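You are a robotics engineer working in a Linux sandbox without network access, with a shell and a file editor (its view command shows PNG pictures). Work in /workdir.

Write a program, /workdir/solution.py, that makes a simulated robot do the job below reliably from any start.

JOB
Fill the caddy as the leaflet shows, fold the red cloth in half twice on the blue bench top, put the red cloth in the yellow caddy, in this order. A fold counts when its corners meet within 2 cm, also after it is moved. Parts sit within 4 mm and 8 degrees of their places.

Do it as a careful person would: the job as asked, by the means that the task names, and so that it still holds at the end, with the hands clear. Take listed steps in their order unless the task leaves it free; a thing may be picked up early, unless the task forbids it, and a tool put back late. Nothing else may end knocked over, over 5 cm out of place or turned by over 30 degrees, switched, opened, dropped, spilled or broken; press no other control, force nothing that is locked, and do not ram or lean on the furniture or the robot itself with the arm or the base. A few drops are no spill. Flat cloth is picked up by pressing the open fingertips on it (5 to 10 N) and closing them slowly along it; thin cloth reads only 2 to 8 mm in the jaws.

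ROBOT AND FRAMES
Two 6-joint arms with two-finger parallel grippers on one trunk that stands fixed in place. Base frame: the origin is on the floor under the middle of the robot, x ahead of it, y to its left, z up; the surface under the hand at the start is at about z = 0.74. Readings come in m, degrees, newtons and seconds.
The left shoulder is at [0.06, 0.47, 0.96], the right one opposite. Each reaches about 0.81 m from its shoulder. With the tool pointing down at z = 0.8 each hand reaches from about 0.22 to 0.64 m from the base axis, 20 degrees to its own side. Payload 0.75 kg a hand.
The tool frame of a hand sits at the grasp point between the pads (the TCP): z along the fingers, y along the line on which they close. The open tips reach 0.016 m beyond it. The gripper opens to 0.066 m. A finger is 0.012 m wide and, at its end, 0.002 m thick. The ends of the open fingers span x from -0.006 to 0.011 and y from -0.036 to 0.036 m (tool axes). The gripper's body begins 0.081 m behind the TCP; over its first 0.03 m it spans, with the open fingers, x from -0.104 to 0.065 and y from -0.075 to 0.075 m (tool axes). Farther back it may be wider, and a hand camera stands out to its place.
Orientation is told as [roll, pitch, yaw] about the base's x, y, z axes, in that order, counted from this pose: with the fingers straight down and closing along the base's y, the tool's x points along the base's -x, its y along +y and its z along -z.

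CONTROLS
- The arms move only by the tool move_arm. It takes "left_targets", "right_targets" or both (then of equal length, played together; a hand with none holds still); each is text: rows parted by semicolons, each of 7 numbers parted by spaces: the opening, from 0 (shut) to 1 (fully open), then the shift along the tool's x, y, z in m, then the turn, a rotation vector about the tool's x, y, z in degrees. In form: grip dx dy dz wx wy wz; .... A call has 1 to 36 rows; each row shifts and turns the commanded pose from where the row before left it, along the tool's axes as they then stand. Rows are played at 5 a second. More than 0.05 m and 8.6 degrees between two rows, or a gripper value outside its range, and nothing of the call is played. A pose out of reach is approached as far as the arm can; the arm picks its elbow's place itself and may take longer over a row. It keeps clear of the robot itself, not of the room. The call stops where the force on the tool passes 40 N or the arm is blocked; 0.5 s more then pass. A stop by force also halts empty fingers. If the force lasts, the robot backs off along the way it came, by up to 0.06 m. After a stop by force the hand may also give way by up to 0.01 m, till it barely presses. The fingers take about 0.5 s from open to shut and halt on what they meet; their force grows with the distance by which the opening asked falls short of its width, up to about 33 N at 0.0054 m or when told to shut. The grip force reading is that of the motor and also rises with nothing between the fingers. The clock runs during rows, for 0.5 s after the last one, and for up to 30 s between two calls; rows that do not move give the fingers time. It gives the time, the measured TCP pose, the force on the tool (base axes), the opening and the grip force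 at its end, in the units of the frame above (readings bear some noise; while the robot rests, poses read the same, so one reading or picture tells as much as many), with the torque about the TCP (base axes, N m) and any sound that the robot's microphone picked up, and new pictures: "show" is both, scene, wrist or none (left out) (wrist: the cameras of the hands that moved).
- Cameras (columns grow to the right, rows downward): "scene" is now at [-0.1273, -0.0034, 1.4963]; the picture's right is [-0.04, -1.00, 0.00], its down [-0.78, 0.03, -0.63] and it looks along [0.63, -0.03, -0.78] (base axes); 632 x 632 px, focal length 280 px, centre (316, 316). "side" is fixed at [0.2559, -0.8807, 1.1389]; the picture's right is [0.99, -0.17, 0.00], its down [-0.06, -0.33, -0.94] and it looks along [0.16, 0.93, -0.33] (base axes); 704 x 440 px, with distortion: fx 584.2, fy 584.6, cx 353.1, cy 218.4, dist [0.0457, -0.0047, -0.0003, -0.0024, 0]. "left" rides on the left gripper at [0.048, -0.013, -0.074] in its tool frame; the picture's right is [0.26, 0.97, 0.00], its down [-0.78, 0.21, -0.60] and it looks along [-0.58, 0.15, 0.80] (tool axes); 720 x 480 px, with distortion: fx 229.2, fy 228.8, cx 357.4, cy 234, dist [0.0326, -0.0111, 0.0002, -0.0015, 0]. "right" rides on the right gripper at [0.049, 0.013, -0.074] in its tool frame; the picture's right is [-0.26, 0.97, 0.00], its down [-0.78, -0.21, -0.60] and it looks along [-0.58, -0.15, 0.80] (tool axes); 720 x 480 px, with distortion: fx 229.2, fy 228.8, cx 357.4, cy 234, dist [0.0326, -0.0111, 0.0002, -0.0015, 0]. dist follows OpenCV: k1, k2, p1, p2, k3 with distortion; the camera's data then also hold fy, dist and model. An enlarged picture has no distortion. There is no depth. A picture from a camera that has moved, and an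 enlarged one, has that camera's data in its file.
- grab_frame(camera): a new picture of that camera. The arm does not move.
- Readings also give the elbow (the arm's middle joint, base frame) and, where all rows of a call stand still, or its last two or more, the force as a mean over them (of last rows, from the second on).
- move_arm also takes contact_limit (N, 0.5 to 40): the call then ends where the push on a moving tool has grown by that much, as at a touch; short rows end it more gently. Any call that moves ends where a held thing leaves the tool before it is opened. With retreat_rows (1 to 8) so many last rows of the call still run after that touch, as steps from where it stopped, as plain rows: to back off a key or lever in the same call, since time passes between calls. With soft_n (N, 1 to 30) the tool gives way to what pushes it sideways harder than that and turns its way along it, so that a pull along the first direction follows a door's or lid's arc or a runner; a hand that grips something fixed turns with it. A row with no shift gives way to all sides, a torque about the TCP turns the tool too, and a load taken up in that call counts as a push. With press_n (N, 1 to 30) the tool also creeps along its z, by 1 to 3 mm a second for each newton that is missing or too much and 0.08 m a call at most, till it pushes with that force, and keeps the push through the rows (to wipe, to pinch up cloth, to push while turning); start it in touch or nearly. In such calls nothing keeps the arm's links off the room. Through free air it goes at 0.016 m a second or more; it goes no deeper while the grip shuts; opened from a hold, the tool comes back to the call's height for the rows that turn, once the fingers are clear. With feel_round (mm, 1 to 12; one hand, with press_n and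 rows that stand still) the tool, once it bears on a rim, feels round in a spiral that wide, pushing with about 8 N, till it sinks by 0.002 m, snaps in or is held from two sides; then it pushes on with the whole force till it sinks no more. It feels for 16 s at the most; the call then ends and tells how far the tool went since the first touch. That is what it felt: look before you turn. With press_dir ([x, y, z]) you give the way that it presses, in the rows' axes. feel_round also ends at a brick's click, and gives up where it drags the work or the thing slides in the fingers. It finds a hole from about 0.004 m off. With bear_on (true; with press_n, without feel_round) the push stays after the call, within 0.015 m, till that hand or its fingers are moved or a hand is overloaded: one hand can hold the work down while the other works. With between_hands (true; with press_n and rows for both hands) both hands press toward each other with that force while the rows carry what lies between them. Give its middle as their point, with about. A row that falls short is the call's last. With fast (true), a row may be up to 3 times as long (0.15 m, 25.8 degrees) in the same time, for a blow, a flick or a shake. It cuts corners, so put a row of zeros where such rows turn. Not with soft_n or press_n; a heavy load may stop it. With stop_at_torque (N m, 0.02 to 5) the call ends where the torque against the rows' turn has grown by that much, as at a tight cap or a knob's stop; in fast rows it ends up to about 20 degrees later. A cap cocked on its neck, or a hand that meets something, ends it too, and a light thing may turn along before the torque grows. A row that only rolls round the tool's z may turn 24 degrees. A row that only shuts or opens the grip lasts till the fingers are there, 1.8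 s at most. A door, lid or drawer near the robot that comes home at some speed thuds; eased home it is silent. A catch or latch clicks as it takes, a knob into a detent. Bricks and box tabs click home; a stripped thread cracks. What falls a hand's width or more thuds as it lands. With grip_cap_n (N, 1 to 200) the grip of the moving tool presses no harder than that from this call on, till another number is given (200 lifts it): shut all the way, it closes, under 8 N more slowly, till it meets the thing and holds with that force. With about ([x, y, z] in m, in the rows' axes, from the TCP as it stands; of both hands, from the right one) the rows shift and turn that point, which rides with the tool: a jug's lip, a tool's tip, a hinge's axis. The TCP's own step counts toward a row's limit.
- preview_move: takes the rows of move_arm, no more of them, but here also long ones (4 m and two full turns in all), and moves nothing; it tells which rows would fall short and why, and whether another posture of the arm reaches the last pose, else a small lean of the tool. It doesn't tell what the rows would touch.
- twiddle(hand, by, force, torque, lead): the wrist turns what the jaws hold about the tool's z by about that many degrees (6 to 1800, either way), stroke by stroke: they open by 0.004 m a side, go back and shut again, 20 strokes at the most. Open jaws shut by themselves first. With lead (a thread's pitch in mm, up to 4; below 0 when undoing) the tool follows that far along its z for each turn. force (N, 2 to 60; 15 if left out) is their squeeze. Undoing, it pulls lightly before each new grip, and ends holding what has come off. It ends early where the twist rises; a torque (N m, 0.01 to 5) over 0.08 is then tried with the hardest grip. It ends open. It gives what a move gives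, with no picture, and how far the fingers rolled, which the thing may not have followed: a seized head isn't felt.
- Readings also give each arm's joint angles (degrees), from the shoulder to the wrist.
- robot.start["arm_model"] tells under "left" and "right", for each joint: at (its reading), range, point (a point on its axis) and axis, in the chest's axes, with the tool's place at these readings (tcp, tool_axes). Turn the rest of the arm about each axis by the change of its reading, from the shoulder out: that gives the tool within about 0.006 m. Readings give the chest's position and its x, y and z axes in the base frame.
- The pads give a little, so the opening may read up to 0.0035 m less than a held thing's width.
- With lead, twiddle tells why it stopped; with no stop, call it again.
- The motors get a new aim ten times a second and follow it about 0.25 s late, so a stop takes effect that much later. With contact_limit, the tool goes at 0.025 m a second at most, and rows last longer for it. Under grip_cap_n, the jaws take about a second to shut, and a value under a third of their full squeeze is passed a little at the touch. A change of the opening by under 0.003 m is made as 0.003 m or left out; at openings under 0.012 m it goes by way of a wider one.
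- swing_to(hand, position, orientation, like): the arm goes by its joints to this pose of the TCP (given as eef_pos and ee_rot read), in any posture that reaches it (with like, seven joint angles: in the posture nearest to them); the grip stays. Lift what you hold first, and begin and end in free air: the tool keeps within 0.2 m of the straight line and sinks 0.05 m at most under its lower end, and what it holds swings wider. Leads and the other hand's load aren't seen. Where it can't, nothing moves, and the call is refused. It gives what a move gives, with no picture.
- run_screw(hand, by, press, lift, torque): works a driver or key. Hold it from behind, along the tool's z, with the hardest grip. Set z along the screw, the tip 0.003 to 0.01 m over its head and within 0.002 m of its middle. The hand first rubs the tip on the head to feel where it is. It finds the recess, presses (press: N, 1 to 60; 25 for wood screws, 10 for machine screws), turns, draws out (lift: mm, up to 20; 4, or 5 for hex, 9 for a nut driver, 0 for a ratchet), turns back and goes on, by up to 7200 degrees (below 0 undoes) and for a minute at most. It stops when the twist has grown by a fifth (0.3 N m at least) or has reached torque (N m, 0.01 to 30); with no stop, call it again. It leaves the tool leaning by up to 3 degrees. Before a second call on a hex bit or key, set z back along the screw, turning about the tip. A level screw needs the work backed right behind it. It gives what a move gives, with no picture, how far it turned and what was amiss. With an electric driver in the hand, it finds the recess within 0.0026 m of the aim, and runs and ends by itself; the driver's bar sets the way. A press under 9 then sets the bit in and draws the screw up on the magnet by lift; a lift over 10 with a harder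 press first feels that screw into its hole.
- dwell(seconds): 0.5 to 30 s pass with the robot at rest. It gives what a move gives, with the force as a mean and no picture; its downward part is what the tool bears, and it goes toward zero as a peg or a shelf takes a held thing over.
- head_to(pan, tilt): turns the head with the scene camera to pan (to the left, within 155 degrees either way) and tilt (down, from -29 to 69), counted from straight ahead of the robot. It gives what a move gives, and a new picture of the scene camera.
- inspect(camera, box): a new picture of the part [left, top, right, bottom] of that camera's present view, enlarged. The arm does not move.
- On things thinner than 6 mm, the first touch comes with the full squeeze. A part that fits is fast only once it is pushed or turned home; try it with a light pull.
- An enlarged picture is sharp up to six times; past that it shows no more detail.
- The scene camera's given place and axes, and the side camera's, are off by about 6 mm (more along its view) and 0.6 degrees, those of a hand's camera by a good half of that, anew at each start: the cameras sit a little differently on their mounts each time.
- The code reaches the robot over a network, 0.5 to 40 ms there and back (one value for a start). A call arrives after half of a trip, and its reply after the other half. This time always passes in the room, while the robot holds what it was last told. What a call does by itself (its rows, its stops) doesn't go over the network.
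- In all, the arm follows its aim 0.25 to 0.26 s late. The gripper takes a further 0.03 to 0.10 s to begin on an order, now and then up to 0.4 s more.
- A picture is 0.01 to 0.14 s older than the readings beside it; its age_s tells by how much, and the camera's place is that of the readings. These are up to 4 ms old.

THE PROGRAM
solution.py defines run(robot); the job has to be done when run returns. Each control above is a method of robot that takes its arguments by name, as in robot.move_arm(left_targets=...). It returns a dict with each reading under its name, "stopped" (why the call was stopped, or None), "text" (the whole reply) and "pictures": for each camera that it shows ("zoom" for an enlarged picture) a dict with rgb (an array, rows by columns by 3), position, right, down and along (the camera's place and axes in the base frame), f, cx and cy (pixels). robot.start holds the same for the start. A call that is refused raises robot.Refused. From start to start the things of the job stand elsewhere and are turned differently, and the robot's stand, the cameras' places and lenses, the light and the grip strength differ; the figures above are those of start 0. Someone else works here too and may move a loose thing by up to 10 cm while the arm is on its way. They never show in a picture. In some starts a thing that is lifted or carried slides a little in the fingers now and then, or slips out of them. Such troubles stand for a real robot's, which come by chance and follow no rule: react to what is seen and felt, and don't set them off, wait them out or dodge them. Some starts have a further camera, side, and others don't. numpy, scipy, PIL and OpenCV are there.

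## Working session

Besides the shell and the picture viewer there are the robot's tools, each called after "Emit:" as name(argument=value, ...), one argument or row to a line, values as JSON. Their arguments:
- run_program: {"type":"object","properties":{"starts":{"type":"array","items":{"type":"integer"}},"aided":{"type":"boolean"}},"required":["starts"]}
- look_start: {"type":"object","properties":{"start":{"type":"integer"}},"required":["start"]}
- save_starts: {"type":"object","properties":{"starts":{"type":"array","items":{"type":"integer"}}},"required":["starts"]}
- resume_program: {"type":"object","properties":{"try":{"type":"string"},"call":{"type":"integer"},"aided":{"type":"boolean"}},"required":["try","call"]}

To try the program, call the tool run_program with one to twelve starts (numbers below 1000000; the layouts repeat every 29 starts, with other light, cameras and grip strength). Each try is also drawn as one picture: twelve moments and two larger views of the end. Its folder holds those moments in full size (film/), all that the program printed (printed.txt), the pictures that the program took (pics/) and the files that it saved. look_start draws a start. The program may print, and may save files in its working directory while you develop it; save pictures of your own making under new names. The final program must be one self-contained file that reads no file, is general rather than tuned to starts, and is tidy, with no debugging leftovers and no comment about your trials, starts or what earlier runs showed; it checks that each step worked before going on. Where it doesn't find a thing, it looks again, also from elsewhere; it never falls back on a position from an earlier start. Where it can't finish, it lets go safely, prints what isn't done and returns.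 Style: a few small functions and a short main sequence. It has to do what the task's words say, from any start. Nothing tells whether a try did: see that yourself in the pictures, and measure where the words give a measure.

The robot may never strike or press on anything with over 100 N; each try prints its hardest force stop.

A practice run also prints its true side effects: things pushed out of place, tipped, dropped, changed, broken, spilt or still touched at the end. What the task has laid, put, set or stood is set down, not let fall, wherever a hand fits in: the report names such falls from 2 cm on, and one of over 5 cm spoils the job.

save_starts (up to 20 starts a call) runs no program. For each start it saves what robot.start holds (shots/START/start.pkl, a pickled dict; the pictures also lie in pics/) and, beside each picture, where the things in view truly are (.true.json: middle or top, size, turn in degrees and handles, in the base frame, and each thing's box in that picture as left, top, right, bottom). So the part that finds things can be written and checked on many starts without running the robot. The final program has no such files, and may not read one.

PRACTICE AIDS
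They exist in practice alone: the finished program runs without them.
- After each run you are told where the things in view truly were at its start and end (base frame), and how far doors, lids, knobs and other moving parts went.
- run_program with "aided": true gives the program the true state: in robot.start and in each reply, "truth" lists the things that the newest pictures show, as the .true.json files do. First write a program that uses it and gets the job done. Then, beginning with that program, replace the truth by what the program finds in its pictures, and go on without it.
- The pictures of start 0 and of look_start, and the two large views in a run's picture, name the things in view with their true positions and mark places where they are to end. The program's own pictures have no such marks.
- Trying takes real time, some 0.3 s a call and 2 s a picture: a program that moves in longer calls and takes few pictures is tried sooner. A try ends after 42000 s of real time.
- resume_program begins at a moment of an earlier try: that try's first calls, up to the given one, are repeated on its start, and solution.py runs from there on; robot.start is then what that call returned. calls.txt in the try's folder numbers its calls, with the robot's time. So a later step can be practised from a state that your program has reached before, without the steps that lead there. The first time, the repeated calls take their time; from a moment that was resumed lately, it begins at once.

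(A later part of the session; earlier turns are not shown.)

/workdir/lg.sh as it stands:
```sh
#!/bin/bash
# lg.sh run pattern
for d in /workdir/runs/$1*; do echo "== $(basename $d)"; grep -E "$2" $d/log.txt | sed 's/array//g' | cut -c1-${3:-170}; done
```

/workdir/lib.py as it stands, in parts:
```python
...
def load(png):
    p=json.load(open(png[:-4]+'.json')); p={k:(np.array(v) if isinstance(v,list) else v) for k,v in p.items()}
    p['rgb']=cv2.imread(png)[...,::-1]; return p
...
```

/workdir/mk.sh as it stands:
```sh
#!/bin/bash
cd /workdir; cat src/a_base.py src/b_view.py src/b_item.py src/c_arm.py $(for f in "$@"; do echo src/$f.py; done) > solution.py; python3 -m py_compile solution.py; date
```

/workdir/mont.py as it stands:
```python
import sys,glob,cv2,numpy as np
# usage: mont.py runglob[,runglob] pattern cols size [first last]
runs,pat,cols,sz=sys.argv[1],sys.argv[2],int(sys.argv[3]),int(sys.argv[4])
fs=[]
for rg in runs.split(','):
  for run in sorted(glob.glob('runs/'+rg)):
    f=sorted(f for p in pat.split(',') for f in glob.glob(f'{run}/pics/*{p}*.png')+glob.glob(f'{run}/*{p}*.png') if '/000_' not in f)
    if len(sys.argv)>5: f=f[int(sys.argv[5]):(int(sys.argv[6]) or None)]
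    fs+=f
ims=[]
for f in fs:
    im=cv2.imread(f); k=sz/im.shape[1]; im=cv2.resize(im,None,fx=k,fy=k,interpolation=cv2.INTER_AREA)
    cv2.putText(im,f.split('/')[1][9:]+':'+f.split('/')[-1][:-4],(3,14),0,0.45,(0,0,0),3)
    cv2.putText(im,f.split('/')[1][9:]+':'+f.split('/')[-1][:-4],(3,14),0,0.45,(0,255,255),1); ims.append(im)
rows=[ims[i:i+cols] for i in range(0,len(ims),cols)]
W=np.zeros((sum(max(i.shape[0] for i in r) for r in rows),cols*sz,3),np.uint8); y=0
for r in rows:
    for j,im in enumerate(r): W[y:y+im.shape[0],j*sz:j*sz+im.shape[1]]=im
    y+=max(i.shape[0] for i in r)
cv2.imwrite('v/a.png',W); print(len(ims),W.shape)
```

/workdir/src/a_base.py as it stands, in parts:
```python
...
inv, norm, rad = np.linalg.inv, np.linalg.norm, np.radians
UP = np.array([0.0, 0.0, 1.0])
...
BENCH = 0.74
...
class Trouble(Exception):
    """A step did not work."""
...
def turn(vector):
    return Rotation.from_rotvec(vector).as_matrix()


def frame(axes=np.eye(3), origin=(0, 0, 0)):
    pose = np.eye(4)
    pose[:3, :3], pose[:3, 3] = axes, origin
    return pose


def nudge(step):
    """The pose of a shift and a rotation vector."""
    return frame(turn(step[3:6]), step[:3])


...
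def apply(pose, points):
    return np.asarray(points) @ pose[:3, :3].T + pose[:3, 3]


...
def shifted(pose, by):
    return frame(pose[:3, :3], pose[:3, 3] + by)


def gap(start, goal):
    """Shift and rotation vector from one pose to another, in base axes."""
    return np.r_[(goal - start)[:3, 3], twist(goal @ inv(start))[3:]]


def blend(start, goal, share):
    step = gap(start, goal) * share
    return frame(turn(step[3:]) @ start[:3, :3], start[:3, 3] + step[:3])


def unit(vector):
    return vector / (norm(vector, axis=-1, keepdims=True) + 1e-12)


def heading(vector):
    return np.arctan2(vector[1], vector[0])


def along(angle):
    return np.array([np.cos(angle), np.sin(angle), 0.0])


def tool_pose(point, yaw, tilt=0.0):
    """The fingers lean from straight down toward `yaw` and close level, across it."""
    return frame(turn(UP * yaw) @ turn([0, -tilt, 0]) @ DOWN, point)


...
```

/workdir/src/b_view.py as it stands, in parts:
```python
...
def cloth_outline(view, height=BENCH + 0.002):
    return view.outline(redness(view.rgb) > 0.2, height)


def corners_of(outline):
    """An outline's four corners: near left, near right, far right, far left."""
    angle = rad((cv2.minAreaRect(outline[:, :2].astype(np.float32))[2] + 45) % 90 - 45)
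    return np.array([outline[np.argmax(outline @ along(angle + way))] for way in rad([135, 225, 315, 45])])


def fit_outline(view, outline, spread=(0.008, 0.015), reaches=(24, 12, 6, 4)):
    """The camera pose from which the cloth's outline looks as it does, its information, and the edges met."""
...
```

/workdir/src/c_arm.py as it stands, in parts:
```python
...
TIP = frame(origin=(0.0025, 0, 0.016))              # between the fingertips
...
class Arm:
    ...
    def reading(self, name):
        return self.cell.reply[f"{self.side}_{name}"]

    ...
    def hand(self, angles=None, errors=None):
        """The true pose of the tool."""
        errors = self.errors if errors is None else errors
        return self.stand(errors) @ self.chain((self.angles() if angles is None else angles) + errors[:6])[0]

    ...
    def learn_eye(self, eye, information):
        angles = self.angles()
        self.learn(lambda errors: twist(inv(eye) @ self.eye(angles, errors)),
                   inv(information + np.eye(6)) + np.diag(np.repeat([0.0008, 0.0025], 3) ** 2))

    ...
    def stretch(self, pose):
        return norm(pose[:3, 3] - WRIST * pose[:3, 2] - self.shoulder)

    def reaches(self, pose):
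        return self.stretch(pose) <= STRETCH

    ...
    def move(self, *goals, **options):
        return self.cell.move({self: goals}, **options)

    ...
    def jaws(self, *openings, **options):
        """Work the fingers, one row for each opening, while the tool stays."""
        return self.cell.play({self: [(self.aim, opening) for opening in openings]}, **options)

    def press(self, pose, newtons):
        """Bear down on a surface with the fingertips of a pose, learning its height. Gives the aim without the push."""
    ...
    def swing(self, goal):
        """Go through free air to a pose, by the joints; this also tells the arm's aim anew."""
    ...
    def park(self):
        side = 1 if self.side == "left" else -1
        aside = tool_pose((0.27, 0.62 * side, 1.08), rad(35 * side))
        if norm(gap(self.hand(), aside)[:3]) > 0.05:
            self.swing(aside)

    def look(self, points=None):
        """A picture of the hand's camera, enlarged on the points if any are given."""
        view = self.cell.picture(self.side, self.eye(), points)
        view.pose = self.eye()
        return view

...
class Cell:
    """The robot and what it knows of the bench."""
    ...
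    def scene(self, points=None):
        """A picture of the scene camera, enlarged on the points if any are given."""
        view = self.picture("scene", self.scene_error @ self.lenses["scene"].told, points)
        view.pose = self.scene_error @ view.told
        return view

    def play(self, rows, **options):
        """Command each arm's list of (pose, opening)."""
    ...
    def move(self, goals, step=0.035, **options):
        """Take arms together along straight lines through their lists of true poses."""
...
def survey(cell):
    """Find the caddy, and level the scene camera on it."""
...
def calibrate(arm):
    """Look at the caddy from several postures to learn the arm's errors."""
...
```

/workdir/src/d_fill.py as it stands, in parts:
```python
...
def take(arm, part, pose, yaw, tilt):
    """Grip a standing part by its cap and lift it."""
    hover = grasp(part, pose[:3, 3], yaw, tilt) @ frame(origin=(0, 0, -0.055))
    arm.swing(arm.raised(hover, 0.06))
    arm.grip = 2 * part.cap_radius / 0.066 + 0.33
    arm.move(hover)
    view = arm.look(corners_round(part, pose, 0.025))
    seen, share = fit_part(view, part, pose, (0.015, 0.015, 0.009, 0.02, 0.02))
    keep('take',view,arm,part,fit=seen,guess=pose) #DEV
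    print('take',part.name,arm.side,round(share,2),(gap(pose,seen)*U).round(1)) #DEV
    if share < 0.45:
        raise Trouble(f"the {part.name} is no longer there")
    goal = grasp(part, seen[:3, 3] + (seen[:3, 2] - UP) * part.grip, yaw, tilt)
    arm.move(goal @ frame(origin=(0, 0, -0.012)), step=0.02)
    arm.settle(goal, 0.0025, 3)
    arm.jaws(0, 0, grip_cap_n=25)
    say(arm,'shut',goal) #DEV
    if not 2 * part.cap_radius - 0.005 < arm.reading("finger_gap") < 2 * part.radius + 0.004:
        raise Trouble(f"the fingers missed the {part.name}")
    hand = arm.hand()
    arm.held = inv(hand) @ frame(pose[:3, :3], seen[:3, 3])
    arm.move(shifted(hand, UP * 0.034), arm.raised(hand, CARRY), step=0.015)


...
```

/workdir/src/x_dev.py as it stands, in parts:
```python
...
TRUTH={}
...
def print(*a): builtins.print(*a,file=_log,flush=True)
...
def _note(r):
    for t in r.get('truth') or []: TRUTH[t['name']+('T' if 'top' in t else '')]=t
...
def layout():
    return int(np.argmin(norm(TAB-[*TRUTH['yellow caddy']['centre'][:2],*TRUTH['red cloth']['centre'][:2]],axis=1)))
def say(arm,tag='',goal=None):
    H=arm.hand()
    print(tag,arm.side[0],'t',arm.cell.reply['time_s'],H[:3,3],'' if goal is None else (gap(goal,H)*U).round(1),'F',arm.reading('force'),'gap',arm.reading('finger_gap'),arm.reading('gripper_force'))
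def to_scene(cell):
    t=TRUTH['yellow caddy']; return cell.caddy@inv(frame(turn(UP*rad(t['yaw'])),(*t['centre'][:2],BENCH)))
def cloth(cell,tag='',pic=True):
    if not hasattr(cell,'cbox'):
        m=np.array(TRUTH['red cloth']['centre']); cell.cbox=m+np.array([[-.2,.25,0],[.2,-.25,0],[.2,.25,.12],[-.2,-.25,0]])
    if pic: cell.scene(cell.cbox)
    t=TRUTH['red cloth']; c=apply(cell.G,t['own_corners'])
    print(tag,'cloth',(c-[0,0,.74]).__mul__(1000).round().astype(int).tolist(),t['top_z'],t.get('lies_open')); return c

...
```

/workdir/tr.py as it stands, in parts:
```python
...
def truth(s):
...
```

```bash
cd /workdir && cat > src/x_cloth.py <<'E'
def at_tip(point,yaw,tilt=0): return tool_pose(point,yaw,tilt)@inv(TIP)
def fit_tilt(arm,pts,yaw,lo=0):
    return next(t for t in rad(np.arange(lo,70,2)) if all(arm.stretch(at_tip(p,yaw,t))<.58 for p in pts))
def about_tip(P,rv):
    T=P@TIP; return frame(turn(rv)@T[:3,:3],T[:3,3])@inv(TIP)
def eased(arm,P):
    axis=unit(np.cross(P[:3,2],(P@TIP)[:3,3]-arm.shoulder))
    for a in rad(np.arange(0,70)):
        Q=about_tip(P,axis*a)
        if arm.reaches(Q): return Q
    raise Trouble('out of reach')
def see(cell,tag=''):
    m=np.array(TRUTH['red cloth']['centre'])
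    if not hasattr(cell,'cbox'): cell.cbox=m+np.array([[-.2,.25,0],[.2,-.25,0],[.2,.25,.12],[-.2,-.25,0]])
    o=cloth_outline(cell.scene(cell.cbox)); cloth(cell,tag,False); return o
def sight_cloth(arm,o):
    v=arm.look(); before=arm.hand()
    pose,info,met=fit_outline(v,o)
    arm.learn_eye(pose,info); print('sight',arm.side,met.sum(),len(met),(gap(before,arm.hand())*U).round(1))
def pinch(cell,poses,o,op=1.0,n=6,steps=6):
    for a,P in poses.items():
        a.swing(eased(a,shifted(P,UP*.14))); a.jaws(1)
        if o is not None: sight_cloth(a,o)
        a.jaws(op)
        if len(poses)>1 and a is cell.left and norm((poses[cell.left]-poses[cell.right])[:3,3])<.25: a.park()
    light={}
    for a,P in list(poses.items())[::-1]:
        if norm((a.hand()-P)[:3,3])>.2: a.swing(eased(a,shifted(P,UP*.1)@frame(origin=(0,0,-.04))))
        light[a]=a.press(P,n); say(a,'press',P)
    for a in poses: a.look()
    for g in np.linspace(op,0,steps+1)[1:].reshape(2,-1):
        with contextlib.suppress(Trouble): cell.play({a:[(a.aim,x) for x in g] for a in poses})
    for a,P in poses.items(): say(a,'shut',P); a.stopped=False
    cell.play({a:[(light[a],0)] for a in poses})
def line(H,way):
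    a,b=[(P@TIP)[:3,3] for P in H.values()]; u=unit(np.cross(UP,a-b)); u*=np.sign(u@way)
    return frame(turn(UP*heading(u)),(a+b)/2)
def fold(cell,H,way,goal,depth,pull,tag):
    F=line(H,way)
    rel={a:shifted(inv(F)@P,np.array([0,1,0])*np.sign((inv(F)@P@TIP)[1,3])*pull/2) for a,P in H.items()}
    drag=depth+.02; hang=depth-.015
    def at(G,x,z,roll=0): return {a:eased(a,G@nudge([x,0,z,0,roll,0])@rel[a]) for a in H}
    def go(*ps): cell.move({a:[p[a] for p in ps] for a in H},step=.02)
    top=goal@frame(origin=(-drag,0,0))
    go(at(F,0,.02),at(F,0,depth/2),*[at(blend(F,top,s),0,depth+.02) for s in (0,.25,.5,.75,1)])
    cloth(cell,tag+'up'); print([a.reading('finger_gap') for a in H])
    if tag=='2':
        for a in H: a.look()
    path=[at(goal,-drag*(1-s),h,rad(15)*s) for s,h in ((0,hang),(.2,hang-.012),(.4,hang*.72),(.6,hang*.48),(.8,hang*.25),(1,.008))]
    go(*path)
    cell.play({a:[(a.aim,.15),(a.aim,.3)] for a in H})
    go(at(goal,.02,.028,rad(15)),at(goal,.02,.13,rad(15)))
    for a in H: a.park()
    return see(cell,tag+'done')
def fold1(cell,mid,rho,op=.7,inset=.02,pull=.012,off=0):
    L,R=cell.arms; o=see(cell); c=corners_of(o); c[:,2]=BENCH+.001
    X=unit(c[3]+c[2]-c[0]-c[1]); Y=np.cross(UP,X); hx=heading(X)
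    A=(c[1]+c[2])/2+Y*inset-X*off; B=(c[0]+c[3])/2-Y*inset-X*off
    H={L:at_tip(B,hx-np.pi/2,fit_tilt(L,[B],hx-np.pi/2)),R:at_tip(A,hx+np.pi/2,fit_tilt(R,[A],hx+np.pi/2))}
    pinch(cell,H,o,op)
    return fold(cell,H,X,frame(turn(UP*rho),np.r_[mid,BENCH+.001]+along(rho)*.075),.15,pull,'1')
def edge(o,M,u):
    v=np.cross(UP,u); s=o[(abs((o-M)@v)<.025)&((o-M)@u>0)]; return M+u*np.median((s-M)@u)
def fold2(cell,o,rho,folded,inset=.008,op=.7,pull=.006,side=-1,t0=12):
    L,R=cell.arms
    c=apply(frame(turn(UP*rho)),corners_of(apply(frame(turn(UP*-rho)),o)))
    Y=unit(c[0]-c[1]); X=np.cross(Y,UP); M=(c[0]+c[1])/2+X*.07; M[2]=BENCH+.001
    other=L if folded is R else R
    A=edge(o,M,X)-X*.028; B=edge(o,M,-X)+X*inset; print('grips',A,B,norm(A-B))
    H={folded:at_tip(A,heading(-X),fit_tilt(folded,[A],heading(-X),t0)),other:at_tip(B,heading(X),fit_tilt(other,[B],heading(X),t0))}
    H={a:H[a] for a in cell.arms}
    pinch(cell,H,o,op)
    F=line(H,Y*side)
    return fold(cell,H,Y*side,F@frame(origin=(.09,0,0)),.19,pull,'2')
def begin(robot,arms=(0,1)):
    cell=Cell(robot); _note(robot.start); k=layout(); survey(cell); cell.G=to_scene(cell)
    for i in arms: calibrate(cell.arms[i]); cell.arms[i].park()
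    return cell,k
E
cat > src/e13.py <<'E'
@guarded
def run(robot):
    cell,k=begin(robot); L,R=cell.arms
    mid,rho,folded,inset={12:((.41,.05),0,L,.008),21:((.40,.07),0,L,.012),6:((.42,.0),-20,R,.008),7:((.40,.04),-35,R,.012)}[k]
    o=fold1(cell,mid,rad(rho))
    o=fold2(cell,o,rad(rho),folded,inset,side=1)
    pickle.dump(dict(errors=[(a.errors,a.doubt,a.aim,a.leaning) for a in cell.arms],caddy=cell.caddy,G=cell.G,se=cell.scene_error),open('state.pkl','wb'))
E
./mk.sh x_dev x_cloth e13
```

```text
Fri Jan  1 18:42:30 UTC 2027
```

Emit:
run_program(
  starts=[12,21,6,7],
  aided=true,
)

```text
start 12: the program ran to its end; ended at 68 s after 54 calls; force stops 0; side effects: none; picture: runs/021_start12/film.png
truly, at the start (base frame, m): red capped bottle middle [0.269, -0.446, 0.782], turned -63.0 degrees; green capped bottle middle [0.274, -0.356, 0.782], turned -107.0 degrees; blue capped bottle middle [0.263, -0.554, 0.782], turned -49.0 degrees; purple capped bottle middle [0.42, -0.227, 0.782], turned 9.0 degrees; small spirit bottle middle [0.35, -0.222, 0.785], turned 122.0 degrees; thermometer case middle [0.643, -0.229, 0.807], turned -94.0 degrees; black labelling marker middle [0.646, -0.181, 0.807], turned -94.0 degrees; red cloth middle [0.415, 0.072, 0.741], its own corners [[0.259, 0.269, 0.741], [0.263, -0.113, 0.742], [0.562, -0.119, 0.741], [0.558, 0.263, 0.741]], 100% lying open; blue bench top top [0.56, -0.095, 0.74], turned -90.0 degrees; yellow caddy top [0.467, -0.477, 0.745], turned 75.0 degrees; yellow caddy middle [0.474, -0.45, 0.757], turned 75.0 degrees; leaflet middle [0.682, 0.089, 0.873], turned -89.0 degrees; pen stand middle [0.645, -0.205, 0.755], turned -94.0 degrees
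truly, at the end (base frame, m): red capped bottle middle [0.269, -0.446, 0.782], turned -63.0 degrees; green capped bottle middle [0.274, -0.356, 0.782], turned -107.0 degrees; blue capped bottle middle [0.263, -0.554, 0.782], turned -49.0 degrees; purple capped bottle middle [0.42, -0.227, 0.782], turned 9.0 degrees; small spirit bottle middle [0.35, -0.222, 0.785], turned 122.0 degrees; thermometer case middle [0.643, -0.229, 0.807], turned -94.0 degrees; black labelling marker middle [0.646, -0.181, 0.807], turned -94.0 degrees; red cloth middle [0.433, 0.038, 0.743], its own corners [[0.348, 0.233, 0.742], [0.369, -0.147, 0.742], [0.414, -0.16, 0.741], [0.351, 0.215, 0.741]], 53% lying open; blue bench top top [0.56, -0.095, 0.74], turned -90.0 degrees; yellow caddy top [0.467, -0.477, 0.745], turned 75.0 degrees; yellow caddy middle [0.474, -0.45, 0.757], turned 75.0 degrees

start 21: the program ran to its end; ended at 67 s after 56 calls; force stops 0; side effects: none; picture: runs/021_start21/film.png
truly, at the start (base frame, m): red capped bottle middle [0.276, -0.443, 0.782], turned 178.0 degrees; green capped bottle middle [0.284, -0.244, 0.782], turned 101.0 degrees; blue capped bottle middle [0.326, -0.587, 0.782], turned 141.0 degrees; purple capped bottle middle [0.334, -0.172, 0.782], turned 89.0 degrees; small spirit bottle middle [0.439, -0.173, 0.785], turned -179.0 degrees; thermometer case middle [0.614, -0.236, 0.807], turned -87.0 degrees; black labelling marker middle [0.612, -0.188, 0.807], turned -87.0 degrees; red cloth middle [0.377, 0.079, 0.741], its own corners [[0.209, 0.266, 0.741], [0.237, -0.115, 0.742], [0.536, -0.102, 0.741], [0.508, 0.278, 0.741]], 100% lying open; blue bench top top [0.56, -0.045, 0.74], turned -90.0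 degrees; yellow caddy top [0.447, -0.434, 0.745], turned 91.0 degrees; yellow caddy middle [0.447, -0.406, 0.757], turned 91.0 degrees; pen stand middle [0.613, -0.212, 0.755], turned -87.0 degrees
truly, at the end (base frame, m): red capped bottle middle [0.276, -0.443, 0.782], turned 178.0 degrees; green capped bottle middle [0.284, -0.244, 0.782], turned 101.0 degrees; blue capped bottle middle [0.326, -0.587, 0.782], turned 141.0 degrees; purple capped bottle middle [0.334, -0.172, 0.782], turned 89.0 degrees; small spirit bottle middle [0.439, -0.173, 0.785], turned -179.0 degrees; thermometer case middle [0.614, -0.236, 0.807], turned -87.0 degrees; black labelling marker middle [0.612, -0.188, 0.807], turned -87.0 degrees; red cloth middle [0.416, 0.067, 0.742], its own corners [[0.348, 0.268, 0.741], [0.342, -0.114, 0.743], [0.352, -0.123, 0.741], [0.347, 0.249, 0.741]], 54% lying open; blue bench top top [0.56, -0.045, 0.74], turned -90.0 degrees; yellow caddy top [0.447, -0.434, 0.745], turned 91.0 degrees; yellow caddy middle [0.447, -0.406, 0.757], turned 91.0 degrees

start 6: the program ran to its end; ended at 78 s after 61 calls; force stops 0; side effects: none; picture: runs/021_start6/film.png
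truly, at the start (base frame, m): red capped bottle middle [0.347, -0.332, 0.782], turned 48.0 degrees; green capped bottle middle [0.399, -0.254, 0.782], turned -22.0 degrees; blue capped bottle middle [0.354, -0.482, 0.782], turned -89.0 degrees; purple capped bottle middle [0.318, -0.593, 0.782], turned -29.0 degrees; small spirit bottle middle [0.311, -0.209, 0.785], turned -120.0 degrees; thermometer case middle [0.661, -0.174, 0.807], turned -106.0 degrees; black labelling marker middle [0.674, -0.128, 0.807], turned -106.0 degrees; red cloth middle [0.455, 0.02, 0.741], its own corners [[0.285, 0.205, 0.741], [0.318, -0.176, 0.742], [0.616, -0.159, 0.741], [0.583, 0.221, 0.741]], 100% lying open; blue bench top top [0.61, -0.095, 0.74], turned -90.0 degrees; yellow caddy top [0.574, -0.518, 0.745], turned 119.0 degrees; yellow caddy middle [0.56, -0.494, 0.757], turned 119.0 degrees; pen stand middle [0.667, -0.151, 0.755], turned -106.0 degrees
truly, at the end (base frame, m): red capped bottle middle [0.347, -0.332, 0.782], turned 48.0 degrees; green capped bottle middle [0.399, -0.254, 0.782], turned -22.0 degrees; blue capped bottle middle [0.354, -0.482, 0.782], turned -89.0 degrees; purple capped bottle middle [0.318, -0.593, 0.782], turned -29.0 degrees; small spirit bottle middle [0.311, -0.209, 0.785], turned -120.0 degrees; thermometer case middle [0.661, -0.174, 0.807], turned -106.0 degrees; black labelling marker middle [0.674, -0.128, 0.807], turned -106.0 degrees; red cloth middle [0.447, -0.013, 0.746], its own corners [[0.443, 0.202, 0.741], [0.312, -0.153, 0.742], [0.471, -0.18, 0.741], [0.432, 0.169, 0.741]], 51% lying open; blue bench top top [0.61, -0.095, 0.74], turned -90.0 degrees; yellow caddy top [0.574, -0.518, 0.745], turned 119.0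 degrees

start 7: the program ran to its end; ended at 64 s after 53 calls; force stops 0; side effects: none; picture: runs/021_start7/film.png
truly, at the start (base frame, m): red capped bottle middle [0.364, -0.163, 0.782], turned 6.0 degrees; green capped bottle middle [0.26, -0.416, 0.782], turned 12.0 degrees; blue capped bottle middle [0.33, -0.567, 0.782], turned -50.0 degrees; purple capped bottle middle [0.254, -0.259, 0.782], turned 51.0 degrees; small spirit bottle middle [0.254, -0.187, 0.785], turned 55.0 degrees; thermometer case middle [0.611, -0.166, 0.807], turned -107.0 degrees; black labelling marker middle [0.625, -0.12, 0.807], turned -107.0 degrees; red cloth middle [0.384, 0.06, 0.741], its own corners [[0.226, 0.256, 0.741], [0.234, -0.127, 0.742], [0.533, -0.13, 0.741], [0.525, 0.252, 0.741]], 100% lying open; blue bench top top [0.56, -0.045, 0.74], turned -90.0 degrees; yellow caddy top [0.455, -0.322, 0.745], turned -90.0 degrees; yellow caddy middle [0.455, -0.35, 0.757], turned -90.0 degrees; pen stand middle [0.618, -0.143, 0.755], turned -107.0 degrees
truly, at the end (base frame, m): red capped bottle middle [0.432, -0.1, 0.758], turned 75.0 degrees; green capped bottle middle [0.26, -0.416, 0.782], turned 12.0 degrees; blue capped bottle middle [0.33, -0.567, 0.782], turned -50.0 degrees; purple capped bottle middle [0.254, -0.259, 0.782], turned 51.0 degrees; small spirit bottle middle [0.254, -0.187, 0.785], turned 55.0 degrees; thermometer case middle [0.611, -0.166, 0.807], turned -107.0 degrees; black labelling marker middle [0.625, -0.12, 0.807], turned -107.0 degrees; red cloth middle [0.398, 0.027, 0.742], its own corners [[0.463, 0.228, 0.743], [0.229, -0.075, 0.744], [0.234, -0.085, 0.741], [0.467, 0.213, 0.741]], 53% lying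 open; blue bench top top [0.56, -0.045, 0.74], turned -90.0 degrees; yellow caddy top [0.455, -0.322, 0.745], turned -90.0 degrees; yellow caddy middle [0.455, -0.35, 0.757], turned -90.0 degrees
```

```bash
cd /workdir && ./lg.sh 021 'cloth|^\[|^0|grips|STOP|Trouble|Refused|shut|sight|Error' 190; python3 mont.py '021*' zoom 5 360 7 0
```

```text
== 021_start12
 cloth [[267, 272, 1], [271, -110, 2], [570, -117, 1], [566, 265, 1]] 0.743 1.0
sight left 128 171 [-3.3  1.7  0.7  0.3  0.2  0. ]
sight right 116 171 [-1.6  0.9 -3.3 -0.3  0.1  0. ]
shut l t 51.6 [0.412 0.244 0.757] [-2.3 -1.2  0.4 -0.3  0.1 -0.2] F [2.8, -1.3, 16.7] gap 0.007 3.7
shut r t 51.6 [ 0.423 -0.087  0.757] [ 3.5  2.3 -0.2  0.4 -0.6 -0.1] F [-2.8, -1.0, 14.9] gap 0.0044 3.0
1up cloth [[298, 239, 43], [279, -139, 52], [309, -157, 79], [311, 221, 40]] 0.926 0.16
[0.0022, 0.0022]
1done cloth [[356, 236, 2], [377, -144, 2], [422, -157, 1], [359, 218, 1]] 0.768 0.53
grips [0.487 0.053 0.741] [0.373 0.046 0.741] 0.11437219826931422
== 021_start21
 cloth [[213, 261, 1], [242, -119, 2], [541, -105, 1], [512, 274, 1]] 0.743 1.0
sight left 105 170 [-0.  -2.  -2.5  0.1 -0.2 -0. ]
sight right 118 170 [-5.9  2.4 -1.5 -0.1  0.1  0.1]
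shut l t 49.6 [0.365 0.243 0.757] [-2.6  0.2 -0.2  0.1  0.   0.2] F [-0.6, 0.4, 17.6] gap 0.0026 25.1
shut r t 49.6 [ 0.389 -0.091  0.757] [-0.7 -1.6 -0.4 -0.1 -0.2 -0.2] F [3.1, 4.1, 16.5] gap 0.0026 25.6
1up cloth [[291, 266, 40], [293, -113, 40], [301, -123, 42], [299, 247, 36]] 0.927 0.09
[0.0026, 0.0026]
1done cloth [[352, 264, 1], [347, -118, 3], [357, -127, 1], [351, 245, 1]] 0.758 0.54
grips [0.468 0.069 0.741] [0.358 0.068 0.741] 0.11030017541767367
== 021_start6
 cloth [[284, 208, 1], [323, -172, 2], [621, -150, 1], [581, 229, 1]] 0.743 1.0
sight left 113 168 [ 0.4 -0.3 -0.2  0.6 -0.4  0.2]
sight right 115 168 [-1.7 -0.4 -2.  -0.3  0.4  0. ]
shut l t 59.6 [0.437 0.193 0.757] [ 4.1 -1.8  0.4 -0.4 -0.5 -0.6] F [-5.9, 2.2, 10.9] gap 0.0025 27.6
shut r t 59.6 [ 0.473 -0.133  0.756] [ 3.2  3.1 -0.6  0.3 -0.3  0.1] F [-1.6, -0.3, 9.3] gap 0.0064 3.1
1up cloth [[384, 215, 43], [246, -137, 59], [371, -166, 117], [386, 193, 41]] 0.929 0.2
[0.0025, 0.0022]
1done cloth [[442, 208, 1], [317, -150, 2], [477, -174, 1], [431, 175, 1]] 0.772 0.51
grips [ 0.487 -0.007  0.741] [0.389 0.027 0.741] 0.10342524003788947
== 021_start7
 cloth [[240, 250, 1], [247, -133, 2], [546, -137, 1], [539, 245, 1]] 0.743 1.0
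sight left 125 171 [ 1.5 -1.2 -3.8 -0.4 -0.4 -0.2]
sight right 124 171 [-0.5  1.7  0.9  0.1 -0.  -0. ]
STOP 46.2 stopped in row 2 (left hand): the held thing left the tool; the commanded pose is now the measured one
shut l t 46.2 [0.388 0.225 0.757] [-1.5 -1.5  0.4 -0.5 -0.2  0.2] F [0.4, -0.4, 3.4] gap 0.0117 0.1
shut r t 46.2 [ 0.397 -0.105  0.757] [ 0.3  4.2 -0.4  0.9  0.3 -0.6] F [-1.1, -2.2, 1.9] gap 0.0066 0.0
1up cloth [[440, 247, 54], [218, -58, 56], [223, -75, 61], [438, 225, 48]] 0.943 0.12
[0.0024, 0.0022]
1done cloth [[477, 222, 3], [242, -81, 4], [247, -91, 1], [481, 207, 1]] 0.761 0.53
grips [ 0.456 -0.003  0.741] [0.366 0.067 0.741] 0.1144473304204948
12 (1080, 1800, 3)
```

View /workdir/v/a.png

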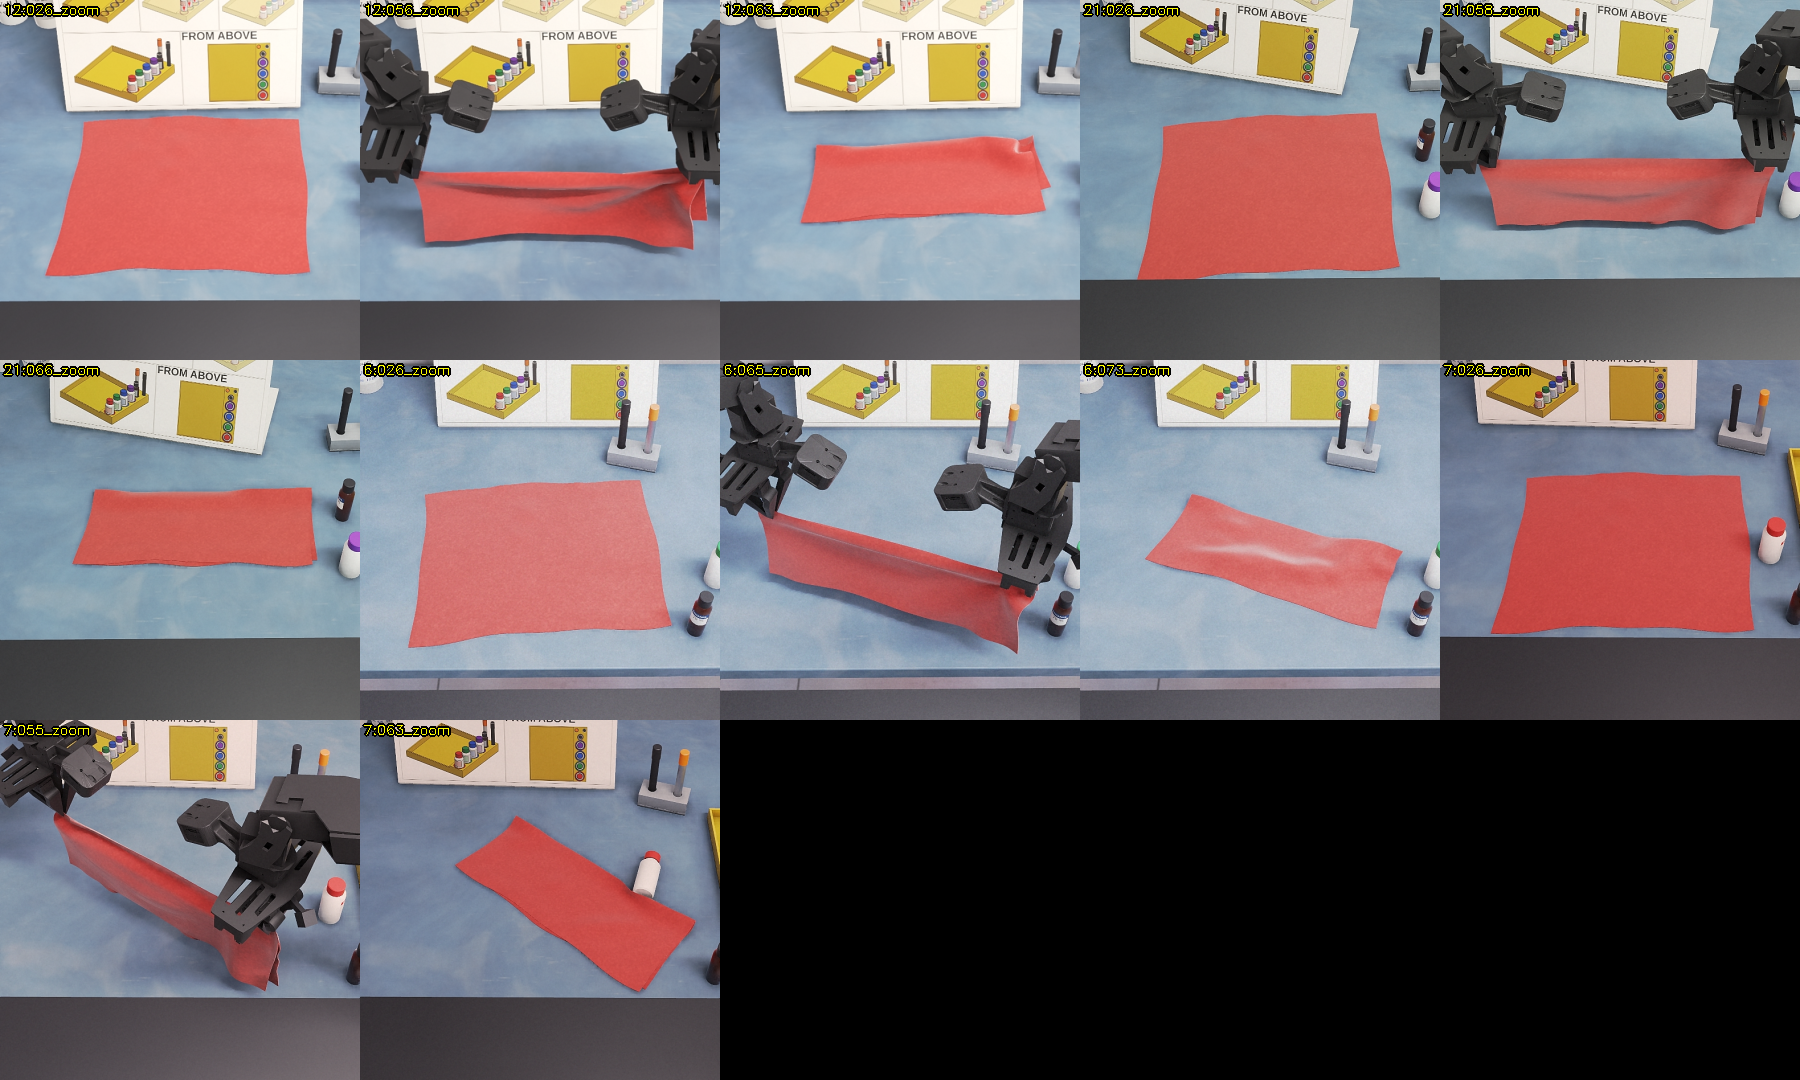

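```bash
cd /workdir && tail -4 runs/021_start12/log.txt | cut -c1-200; grep press runs/021_*/log.txt | cut -c1-200; ls runs/021_start6/film runs/021_start6/pics | tr '\n' ' '; python3 - <<'E'
import cv2,glob,numpy as np
ims=[]
for s,n in ((12,56),(6,65),(21,58)):
    im=cv2.imread(f'runs/021_start{s}/pics/{n:03d}_zoom.png'); ims.append(im[230:560,330:632])
W=np.hstack([cv2.resize(i,None,fx=2,fy=2,interpolation=cv2.INTER_CUBIC) for i in ims]); 
r=[cv2.resize(cv2.imread(sorted(glob.glob(f'runs/021_start{s}/pics/*right.png'))[-1]),(604,403)) for s in (12,6,21)]
cv2.imwrite('v/a.png',np.vstack([W,np.hstack(r)]))
E
```

```text
  File "solution.py", line 774, in fit_tilt
    return next(t for t in rad(np.arange(lo,70,2)) if all(arm.stretch(at_tip(p,yaw,t))<.58 for p in pts))
StopIteration

runs/021_start12/log.txt:press r t 39.1 [ 0.424 -0.087  0.757] [ 4.5  2.3  0.3  0.4 -0.8 -0.6] F [-3.8, -2.6, 11.5] gap 0.0459 0.0
runs/021_start12/log.txt:press l t 43.7 [0.414 0.244 0.757] [-0.6 -0.9  0.2 -0.4 -0.1 -0.1] F [9.9, -4.8, 17.9] gap 0.0459 0.0
runs/021_start21/log.txt:press r t 41.3 [ 0.39  -0.091  0.757] [ 0.2 -1.1 -0.2  0.  -0.2 -0.2] F [6.4, 8.6, 16.6] gap 0.0461 0.0
runs/021_start21/log.txt:press l t 45.8 [0.366 0.244 0.757] [-1.2  1.   0.1  0.  -0.1  0.4] F [6.5, -3.7, 19.0] gap 0.0458 0.1
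runs/021_start6/log.txt:press r t 41.3 [ 0.474 -0.135  0.757] [ 4.   0.6 -0.3  0.1 -0.2 -0.1] F [-3.9, -3.0, 7.9] gap 0.0461 0.3
runs/021_start6/log.txt:press l t 51.0 [0.436 0.193 0.757] [ 3.3 -1.7  0.4 -0.6 -0.6 -0.4] F [-4.2, 0.4, 11.4] gap 0.0461 0.1
runs/021_start7/log.txt:press r t 36.1 [ 0.398 -0.107  0.757] [ 1.   2.5 -0.2  0.6  0.2 -0.5] F [-1.5, -0.7, 11.8] gap 0.0461 0.1
runs/021_start7/log.txt:press l t 42.6 [0.389 0.225 0.757] [-0.4 -0.8  0.4 -0.6 -0.3  0.2] F [0.9, -1.9, 17.2] gap 0.0457 0.1
runs/021_start6/film: 00_0s.png 01_5s.png 02_17s.png 03_22s.png 04_28s.png 05_33s.png 06_46s.png 07_51s.png 08_60s.png 09_65s.png 10_78s.png 11_78s.png  runs/021_start6/pics: 000_left.json 000_left.png 000_right.json 000_right.png 000_scene.json 000_scene.png 000_side.json 000_side.png 003_scene.json 003_scene.png 004_zoom.json 004_zoom.png 006_left.json 006_left.png 009_zoom.json 009_zoom.png 011_zoom.json 011_zoom.png 013_zoom.json 013_zoom.png 017_right.json 017_right.png 019_zoom.json 019_zoom.png 021_zoom.json 021_zoom.png 024_zoom.json 024_zoom.png 026_zoom.json 026_zoom.png 029_left.json 029_left.png 034_right.json 034_right.png 057_left.json 057_left.png 058_right.json 058_right.png 065_zoom.json 065_zoom.png 073_zoom.json 073_zoom.png 
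```

View /workdir/v/a.png

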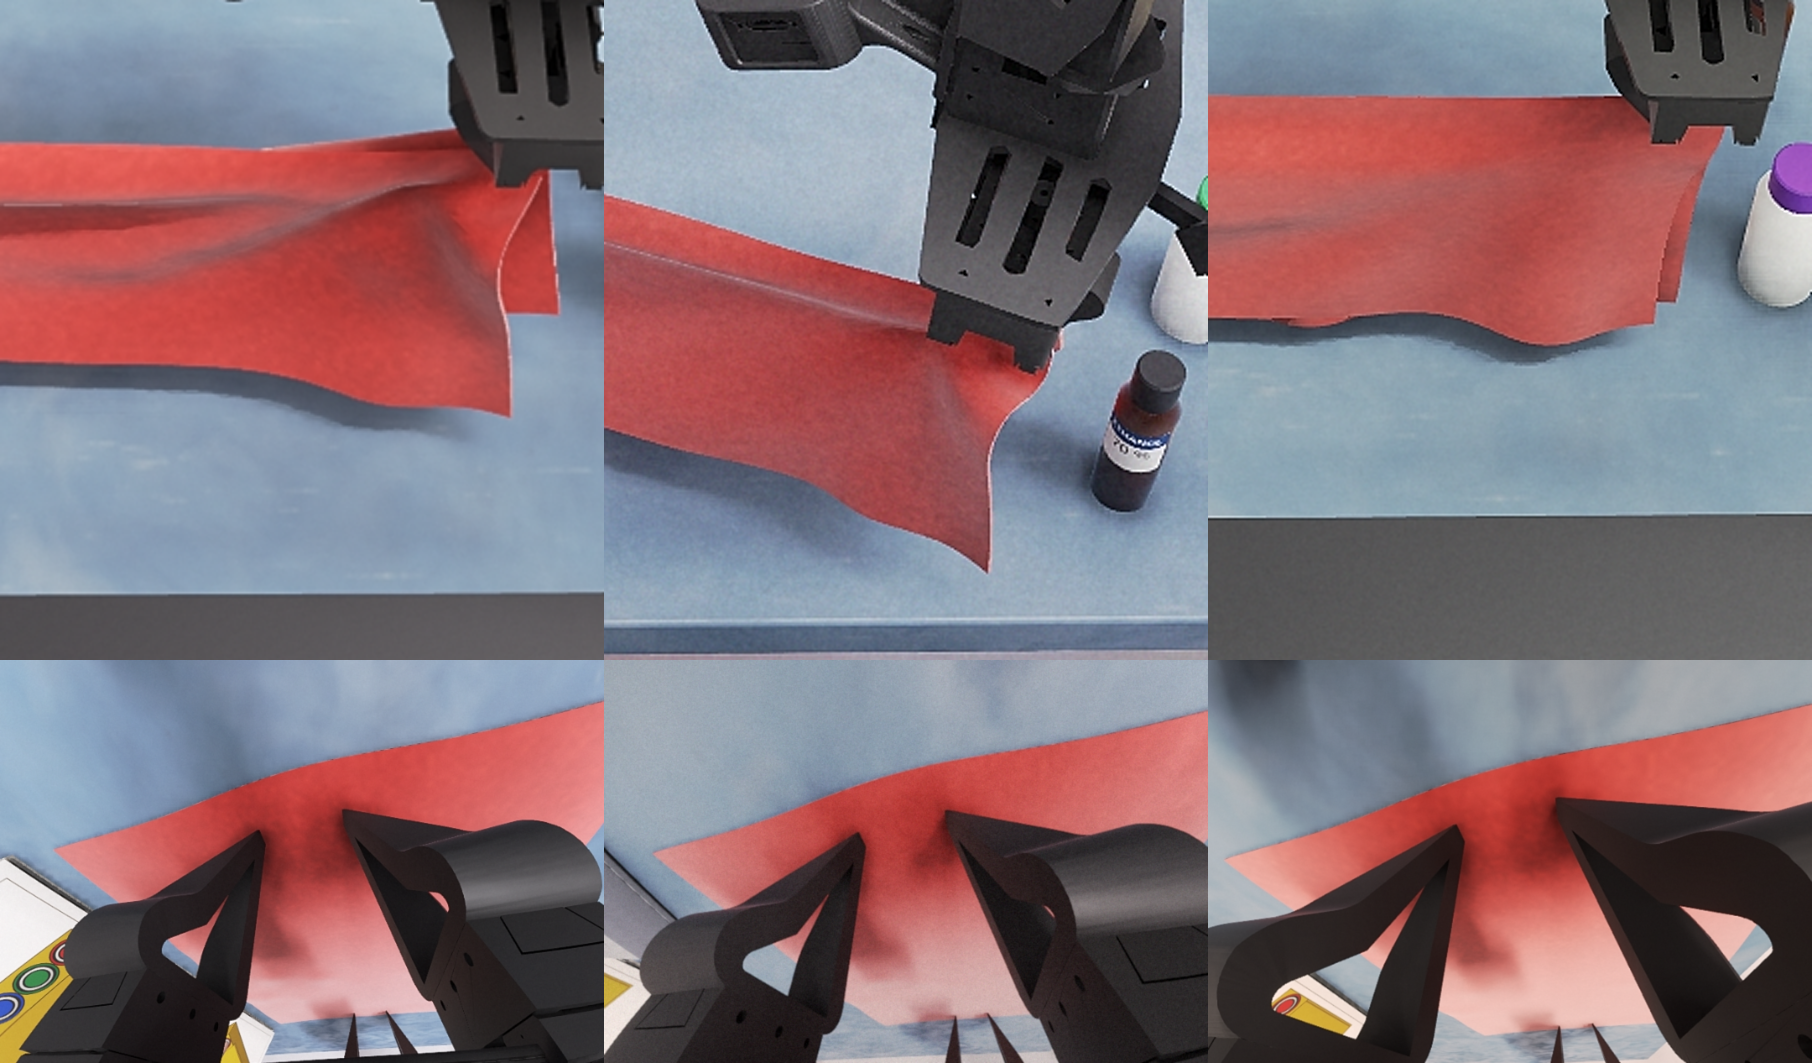

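```bash
cd /workdir && cat tr.py | head -30; ls shots | wc -l; python3 - <<'E'
import json,glob
for s in (0,4,6):
    f=glob.glob(f'shots/{s}/pics/*scene*.true.json')[0]; d=json.load(open(f))
    d=d if isinstance(d,list) else d.get('things',d)
    for t in d:
        if any(k in t['name'] for k in('leaflet','bench','stand')): print(s,{k:v for k,v in t.items() if k!='box'})
E
```

```text
import json,pickle
def truth(s):
    names={}
    for c in ['scene','side','left','right']:
        try:
            for t in json.load(open(f'shots/{s}/pics/000_{c}.true.json'))['things']:
                k=t['name']+('T' if 'top' in t else '')
                names.setdefault(k,t)
        except Exception as e: pass
    return names
def start(s): return pickle.load(open(f'shots/{s}/start.pkl','rb'))
40
0 {'name': 'blue bench top', 'top': [0.56, 0.105, 0.74], 'size': [1.23, 0.7], 'yaw': -90.0}
0 {'name': 'pen stand', 'centre': [0.606, 0.024, 0.755], 'size': [0.09, 0.044, 0.03], 'yaw': -98.0, 'tilt': 0, 'foot_top_z': [0.74, 0.77]}
4 {'name': 'blue bench top', 'top': [0.56, 0.305, 0.74], 'size': [1.23, 0.7], 'yaw': -90.0}
4 {'name': 'pen stand', 'centre': [0.62, 0.246, 0.755], 'size': [0.09, 0.044, 0.03], 'yaw': -84.0, 'tilt': 0, 'foot_top_z': [0.74, 0.77]}
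4 {'name': 'leaflet', 'centre': [0.776, 0.413, 0.873], 'size': [0.42, 0.193, 0.265], 'yaw': -86.0, 'tilt': 0, 'foot_top_z': [0.74, 1.005]}
6 {'name': 'blue bench top', 'top': [0.61, -0.095, 0.74], 'size': [1.23, 0.7], 'yaw': -90.0}
6 {'name': 'pen stand', 'centre': [0.667, -0.151, 0.755], 'size': [0.09, 0.044, 0.03], 'yaw': -106.0, 'tilt': 0, 'foot_top_z': [0.74, 0.77]}
```

```bash
cd /workdir && cat > t16.py <<'E'
from lib import *
for s in range(29):
    T=truth(s); c=T['yellow caddy']; p=T.get('pen stand',{}); l=T.get('leaflet'); k=T['red cloth']; o=np.array(k['own_corners'])
    foot=None if not l else round(l['centre'][0]-.0965,2)
    print(s,'by',T['blue bench topT']['top'][:2],'caddy',c['centre'][:2],c['yaw'],'stand',p.get('centre',[0,0])[:2],'leaf',foot,l and (l['centre'][1],l['yaw']),'cloth',k['centre'][:2],round(np.degrees(heading(o[3]-o[0]))))
E
python3 t16.py
```

```text
0 by [0.56, 0.105] caddy [0.455, -0.2] -90.0 stand [0.606, 0.024] leaf None None cloth [0.384, 0.258] 6
1 by [0.56, 0.105] caddy [0.51, -0.227] -163.0 stand [0.603, 0.027] leaf None None cloth [0.398, 0.266] 8
2 by [0.56, 0.105] caddy [0.509, -0.284] 104.0 stand [0.561, -0.061] leaf 0.63 (0.28, -100.0) cloth [0.399, 0.239] 0
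3 by [0.56, 0.105] caddy [0.534, -0.249] 125.0 stand [0, 0] leaf None None cloth [0.385, 0.236] 1
4 by [0.56, 0.305] caddy [0.44, -0.045] -177.0 stand [0.62, 0.246] leaf 0.68 (0.413, -86.0) cloth [0.404, 0.432] 5
5 by [0.56, 0.105] caddy [0.511, -0.257] 81.0 stand [0.531, -0.039] leaf None None cloth [0.401, 0.272] -6
6 by [0.61, -0.095] caddy [0.56, -0.494] 119.0 stand [0.667, -0.151] leaf None None cloth [0.455, 0.02] 3
7 by [0.56, -0.045] caddy [0.455, -0.35] -90.0 stand [0.618, -0.143] leaf None None cloth [0.384, 0.06] -1
8 by [0.61, 0.155] caddy [0.557, -0.21] -130.0 stand [0.65, 0.098] leaf None None cloth [0.459, 0.298] 2
9 by [0.56, 0.005] caddy [0.496, -0.358] 179.0 stand [0, 0] leaf None None cloth [0.41, 0.104] 1
10 by [0.56, 0.105] caddy [0.455, -0.2] -90.0 stand [0.601, 0.02] leaf None None cloth [0.41, 0.204] 1
11 by [0.56, 0.105] caddy [0.471, -0.299] 110.0 stand [0.602, 0.015] leaf None None cloth [0.384, 0.208] 2
12 by [0.56, -0.095] caddy [0.474, -0.45] 75.0 stand [0.645, -0.205] leaf 0.59 (0.089, -89.0) cloth [0.415, 0.072] -1
13 by [0.61, 0.155] caddy [0.505, -0.15] -90.0 stand [0.651, 0.07] leaf None None cloth [0.447, 0.284] 1
14 by [0.56, 0.005] caddy [0.455, -0.3] -90.0 stand [0.607, -0.066] leaf None None cloth [0.387, 0.146] -5
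15 by [0.56, 0.005] caddy [0.487, -0.394] 52.0 stand [0.603, -0.075] leaf 0.68 (0.074, -85.0) cloth [0.405, 0.165] 6
16 by [0.56, 0.005] caddy [0.507, -0.344] -121.0 stand [0.593, -0.1] leaf 0.67 (0.106, -94.0) cloth [0.383, 0.118] -5
17 by [0.56, 0.105] caddy [0.455, -0.2] -90.0 stand [0.608, 0.041] leaf None None cloth [0.415, 0.232] 3
18 by [0.56, 0.105] caddy [0.51, -0.259] 139.0 stand [0.606, 0.06] leaf 0.68 (0.231, -92.0) cloth [0.407, 0.264] -4
19 by [0.56, 0.005] caddy [0.481, -0.324] -172.0 stand [0.608, -0.076] leaf 0.67 (0.062, -94.0) cloth [0.418, 0.088] 1
20 by [0.56, 0.055] caddy [0.539, -0.256] 178.0 stand [0.608, -0.045] leaf None None cloth [0.397, 0.171] -2
21 by [0.56, -0.045] caddy [0.447, -0.406] 91.0 stand [0.613, -0.212] leaf None None cloth [0.377, 0.079] 2
22 by [0.56, 0.005] caddy [0.526, -0.317] 172.0 stand [0.659, -0.104] leaf 0.63 (0.201, -99.0) cloth [0.388, 0.114] 6
23 by [0.56, 0.005] caddy [0.48, -0.354] 12.0 stand [0.607, -0.06] leaf 0.68 (0.085, -90.0) cloth [0.385, 0.134] 0
24 by [0.56, 0.105] caddy [0.483, -0.216] 166.0 stand [0, 0] leaf None None cloth [0.386, 0.219] 3
25 by [0.56, 0.105] caddy [0.455, -0.2] -90.0 stand [0.597, 0.004] leaf 0.65 (0.189, -91.0) cloth [0.403, 0.221] 1
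26 by [0.56, 0.105] caddy [0.473, -0.22] 0.0 stand [0.606, 0.001] leaf None None cloth [0.414, 0.266] -2
27 by [0.56, 0.105] caddy [0.488, -0.237] 166.0 stand [0.613, 0.042] leaf None None cloth [0.413, 0.227] 1
28 by [0.56, 0.005] caddy [0.565, -0.34] -178.0 stand [0.593, -0.146] leaf 0.66 (0.078, -88.0) cloth [0.419, 0.154] 4
```

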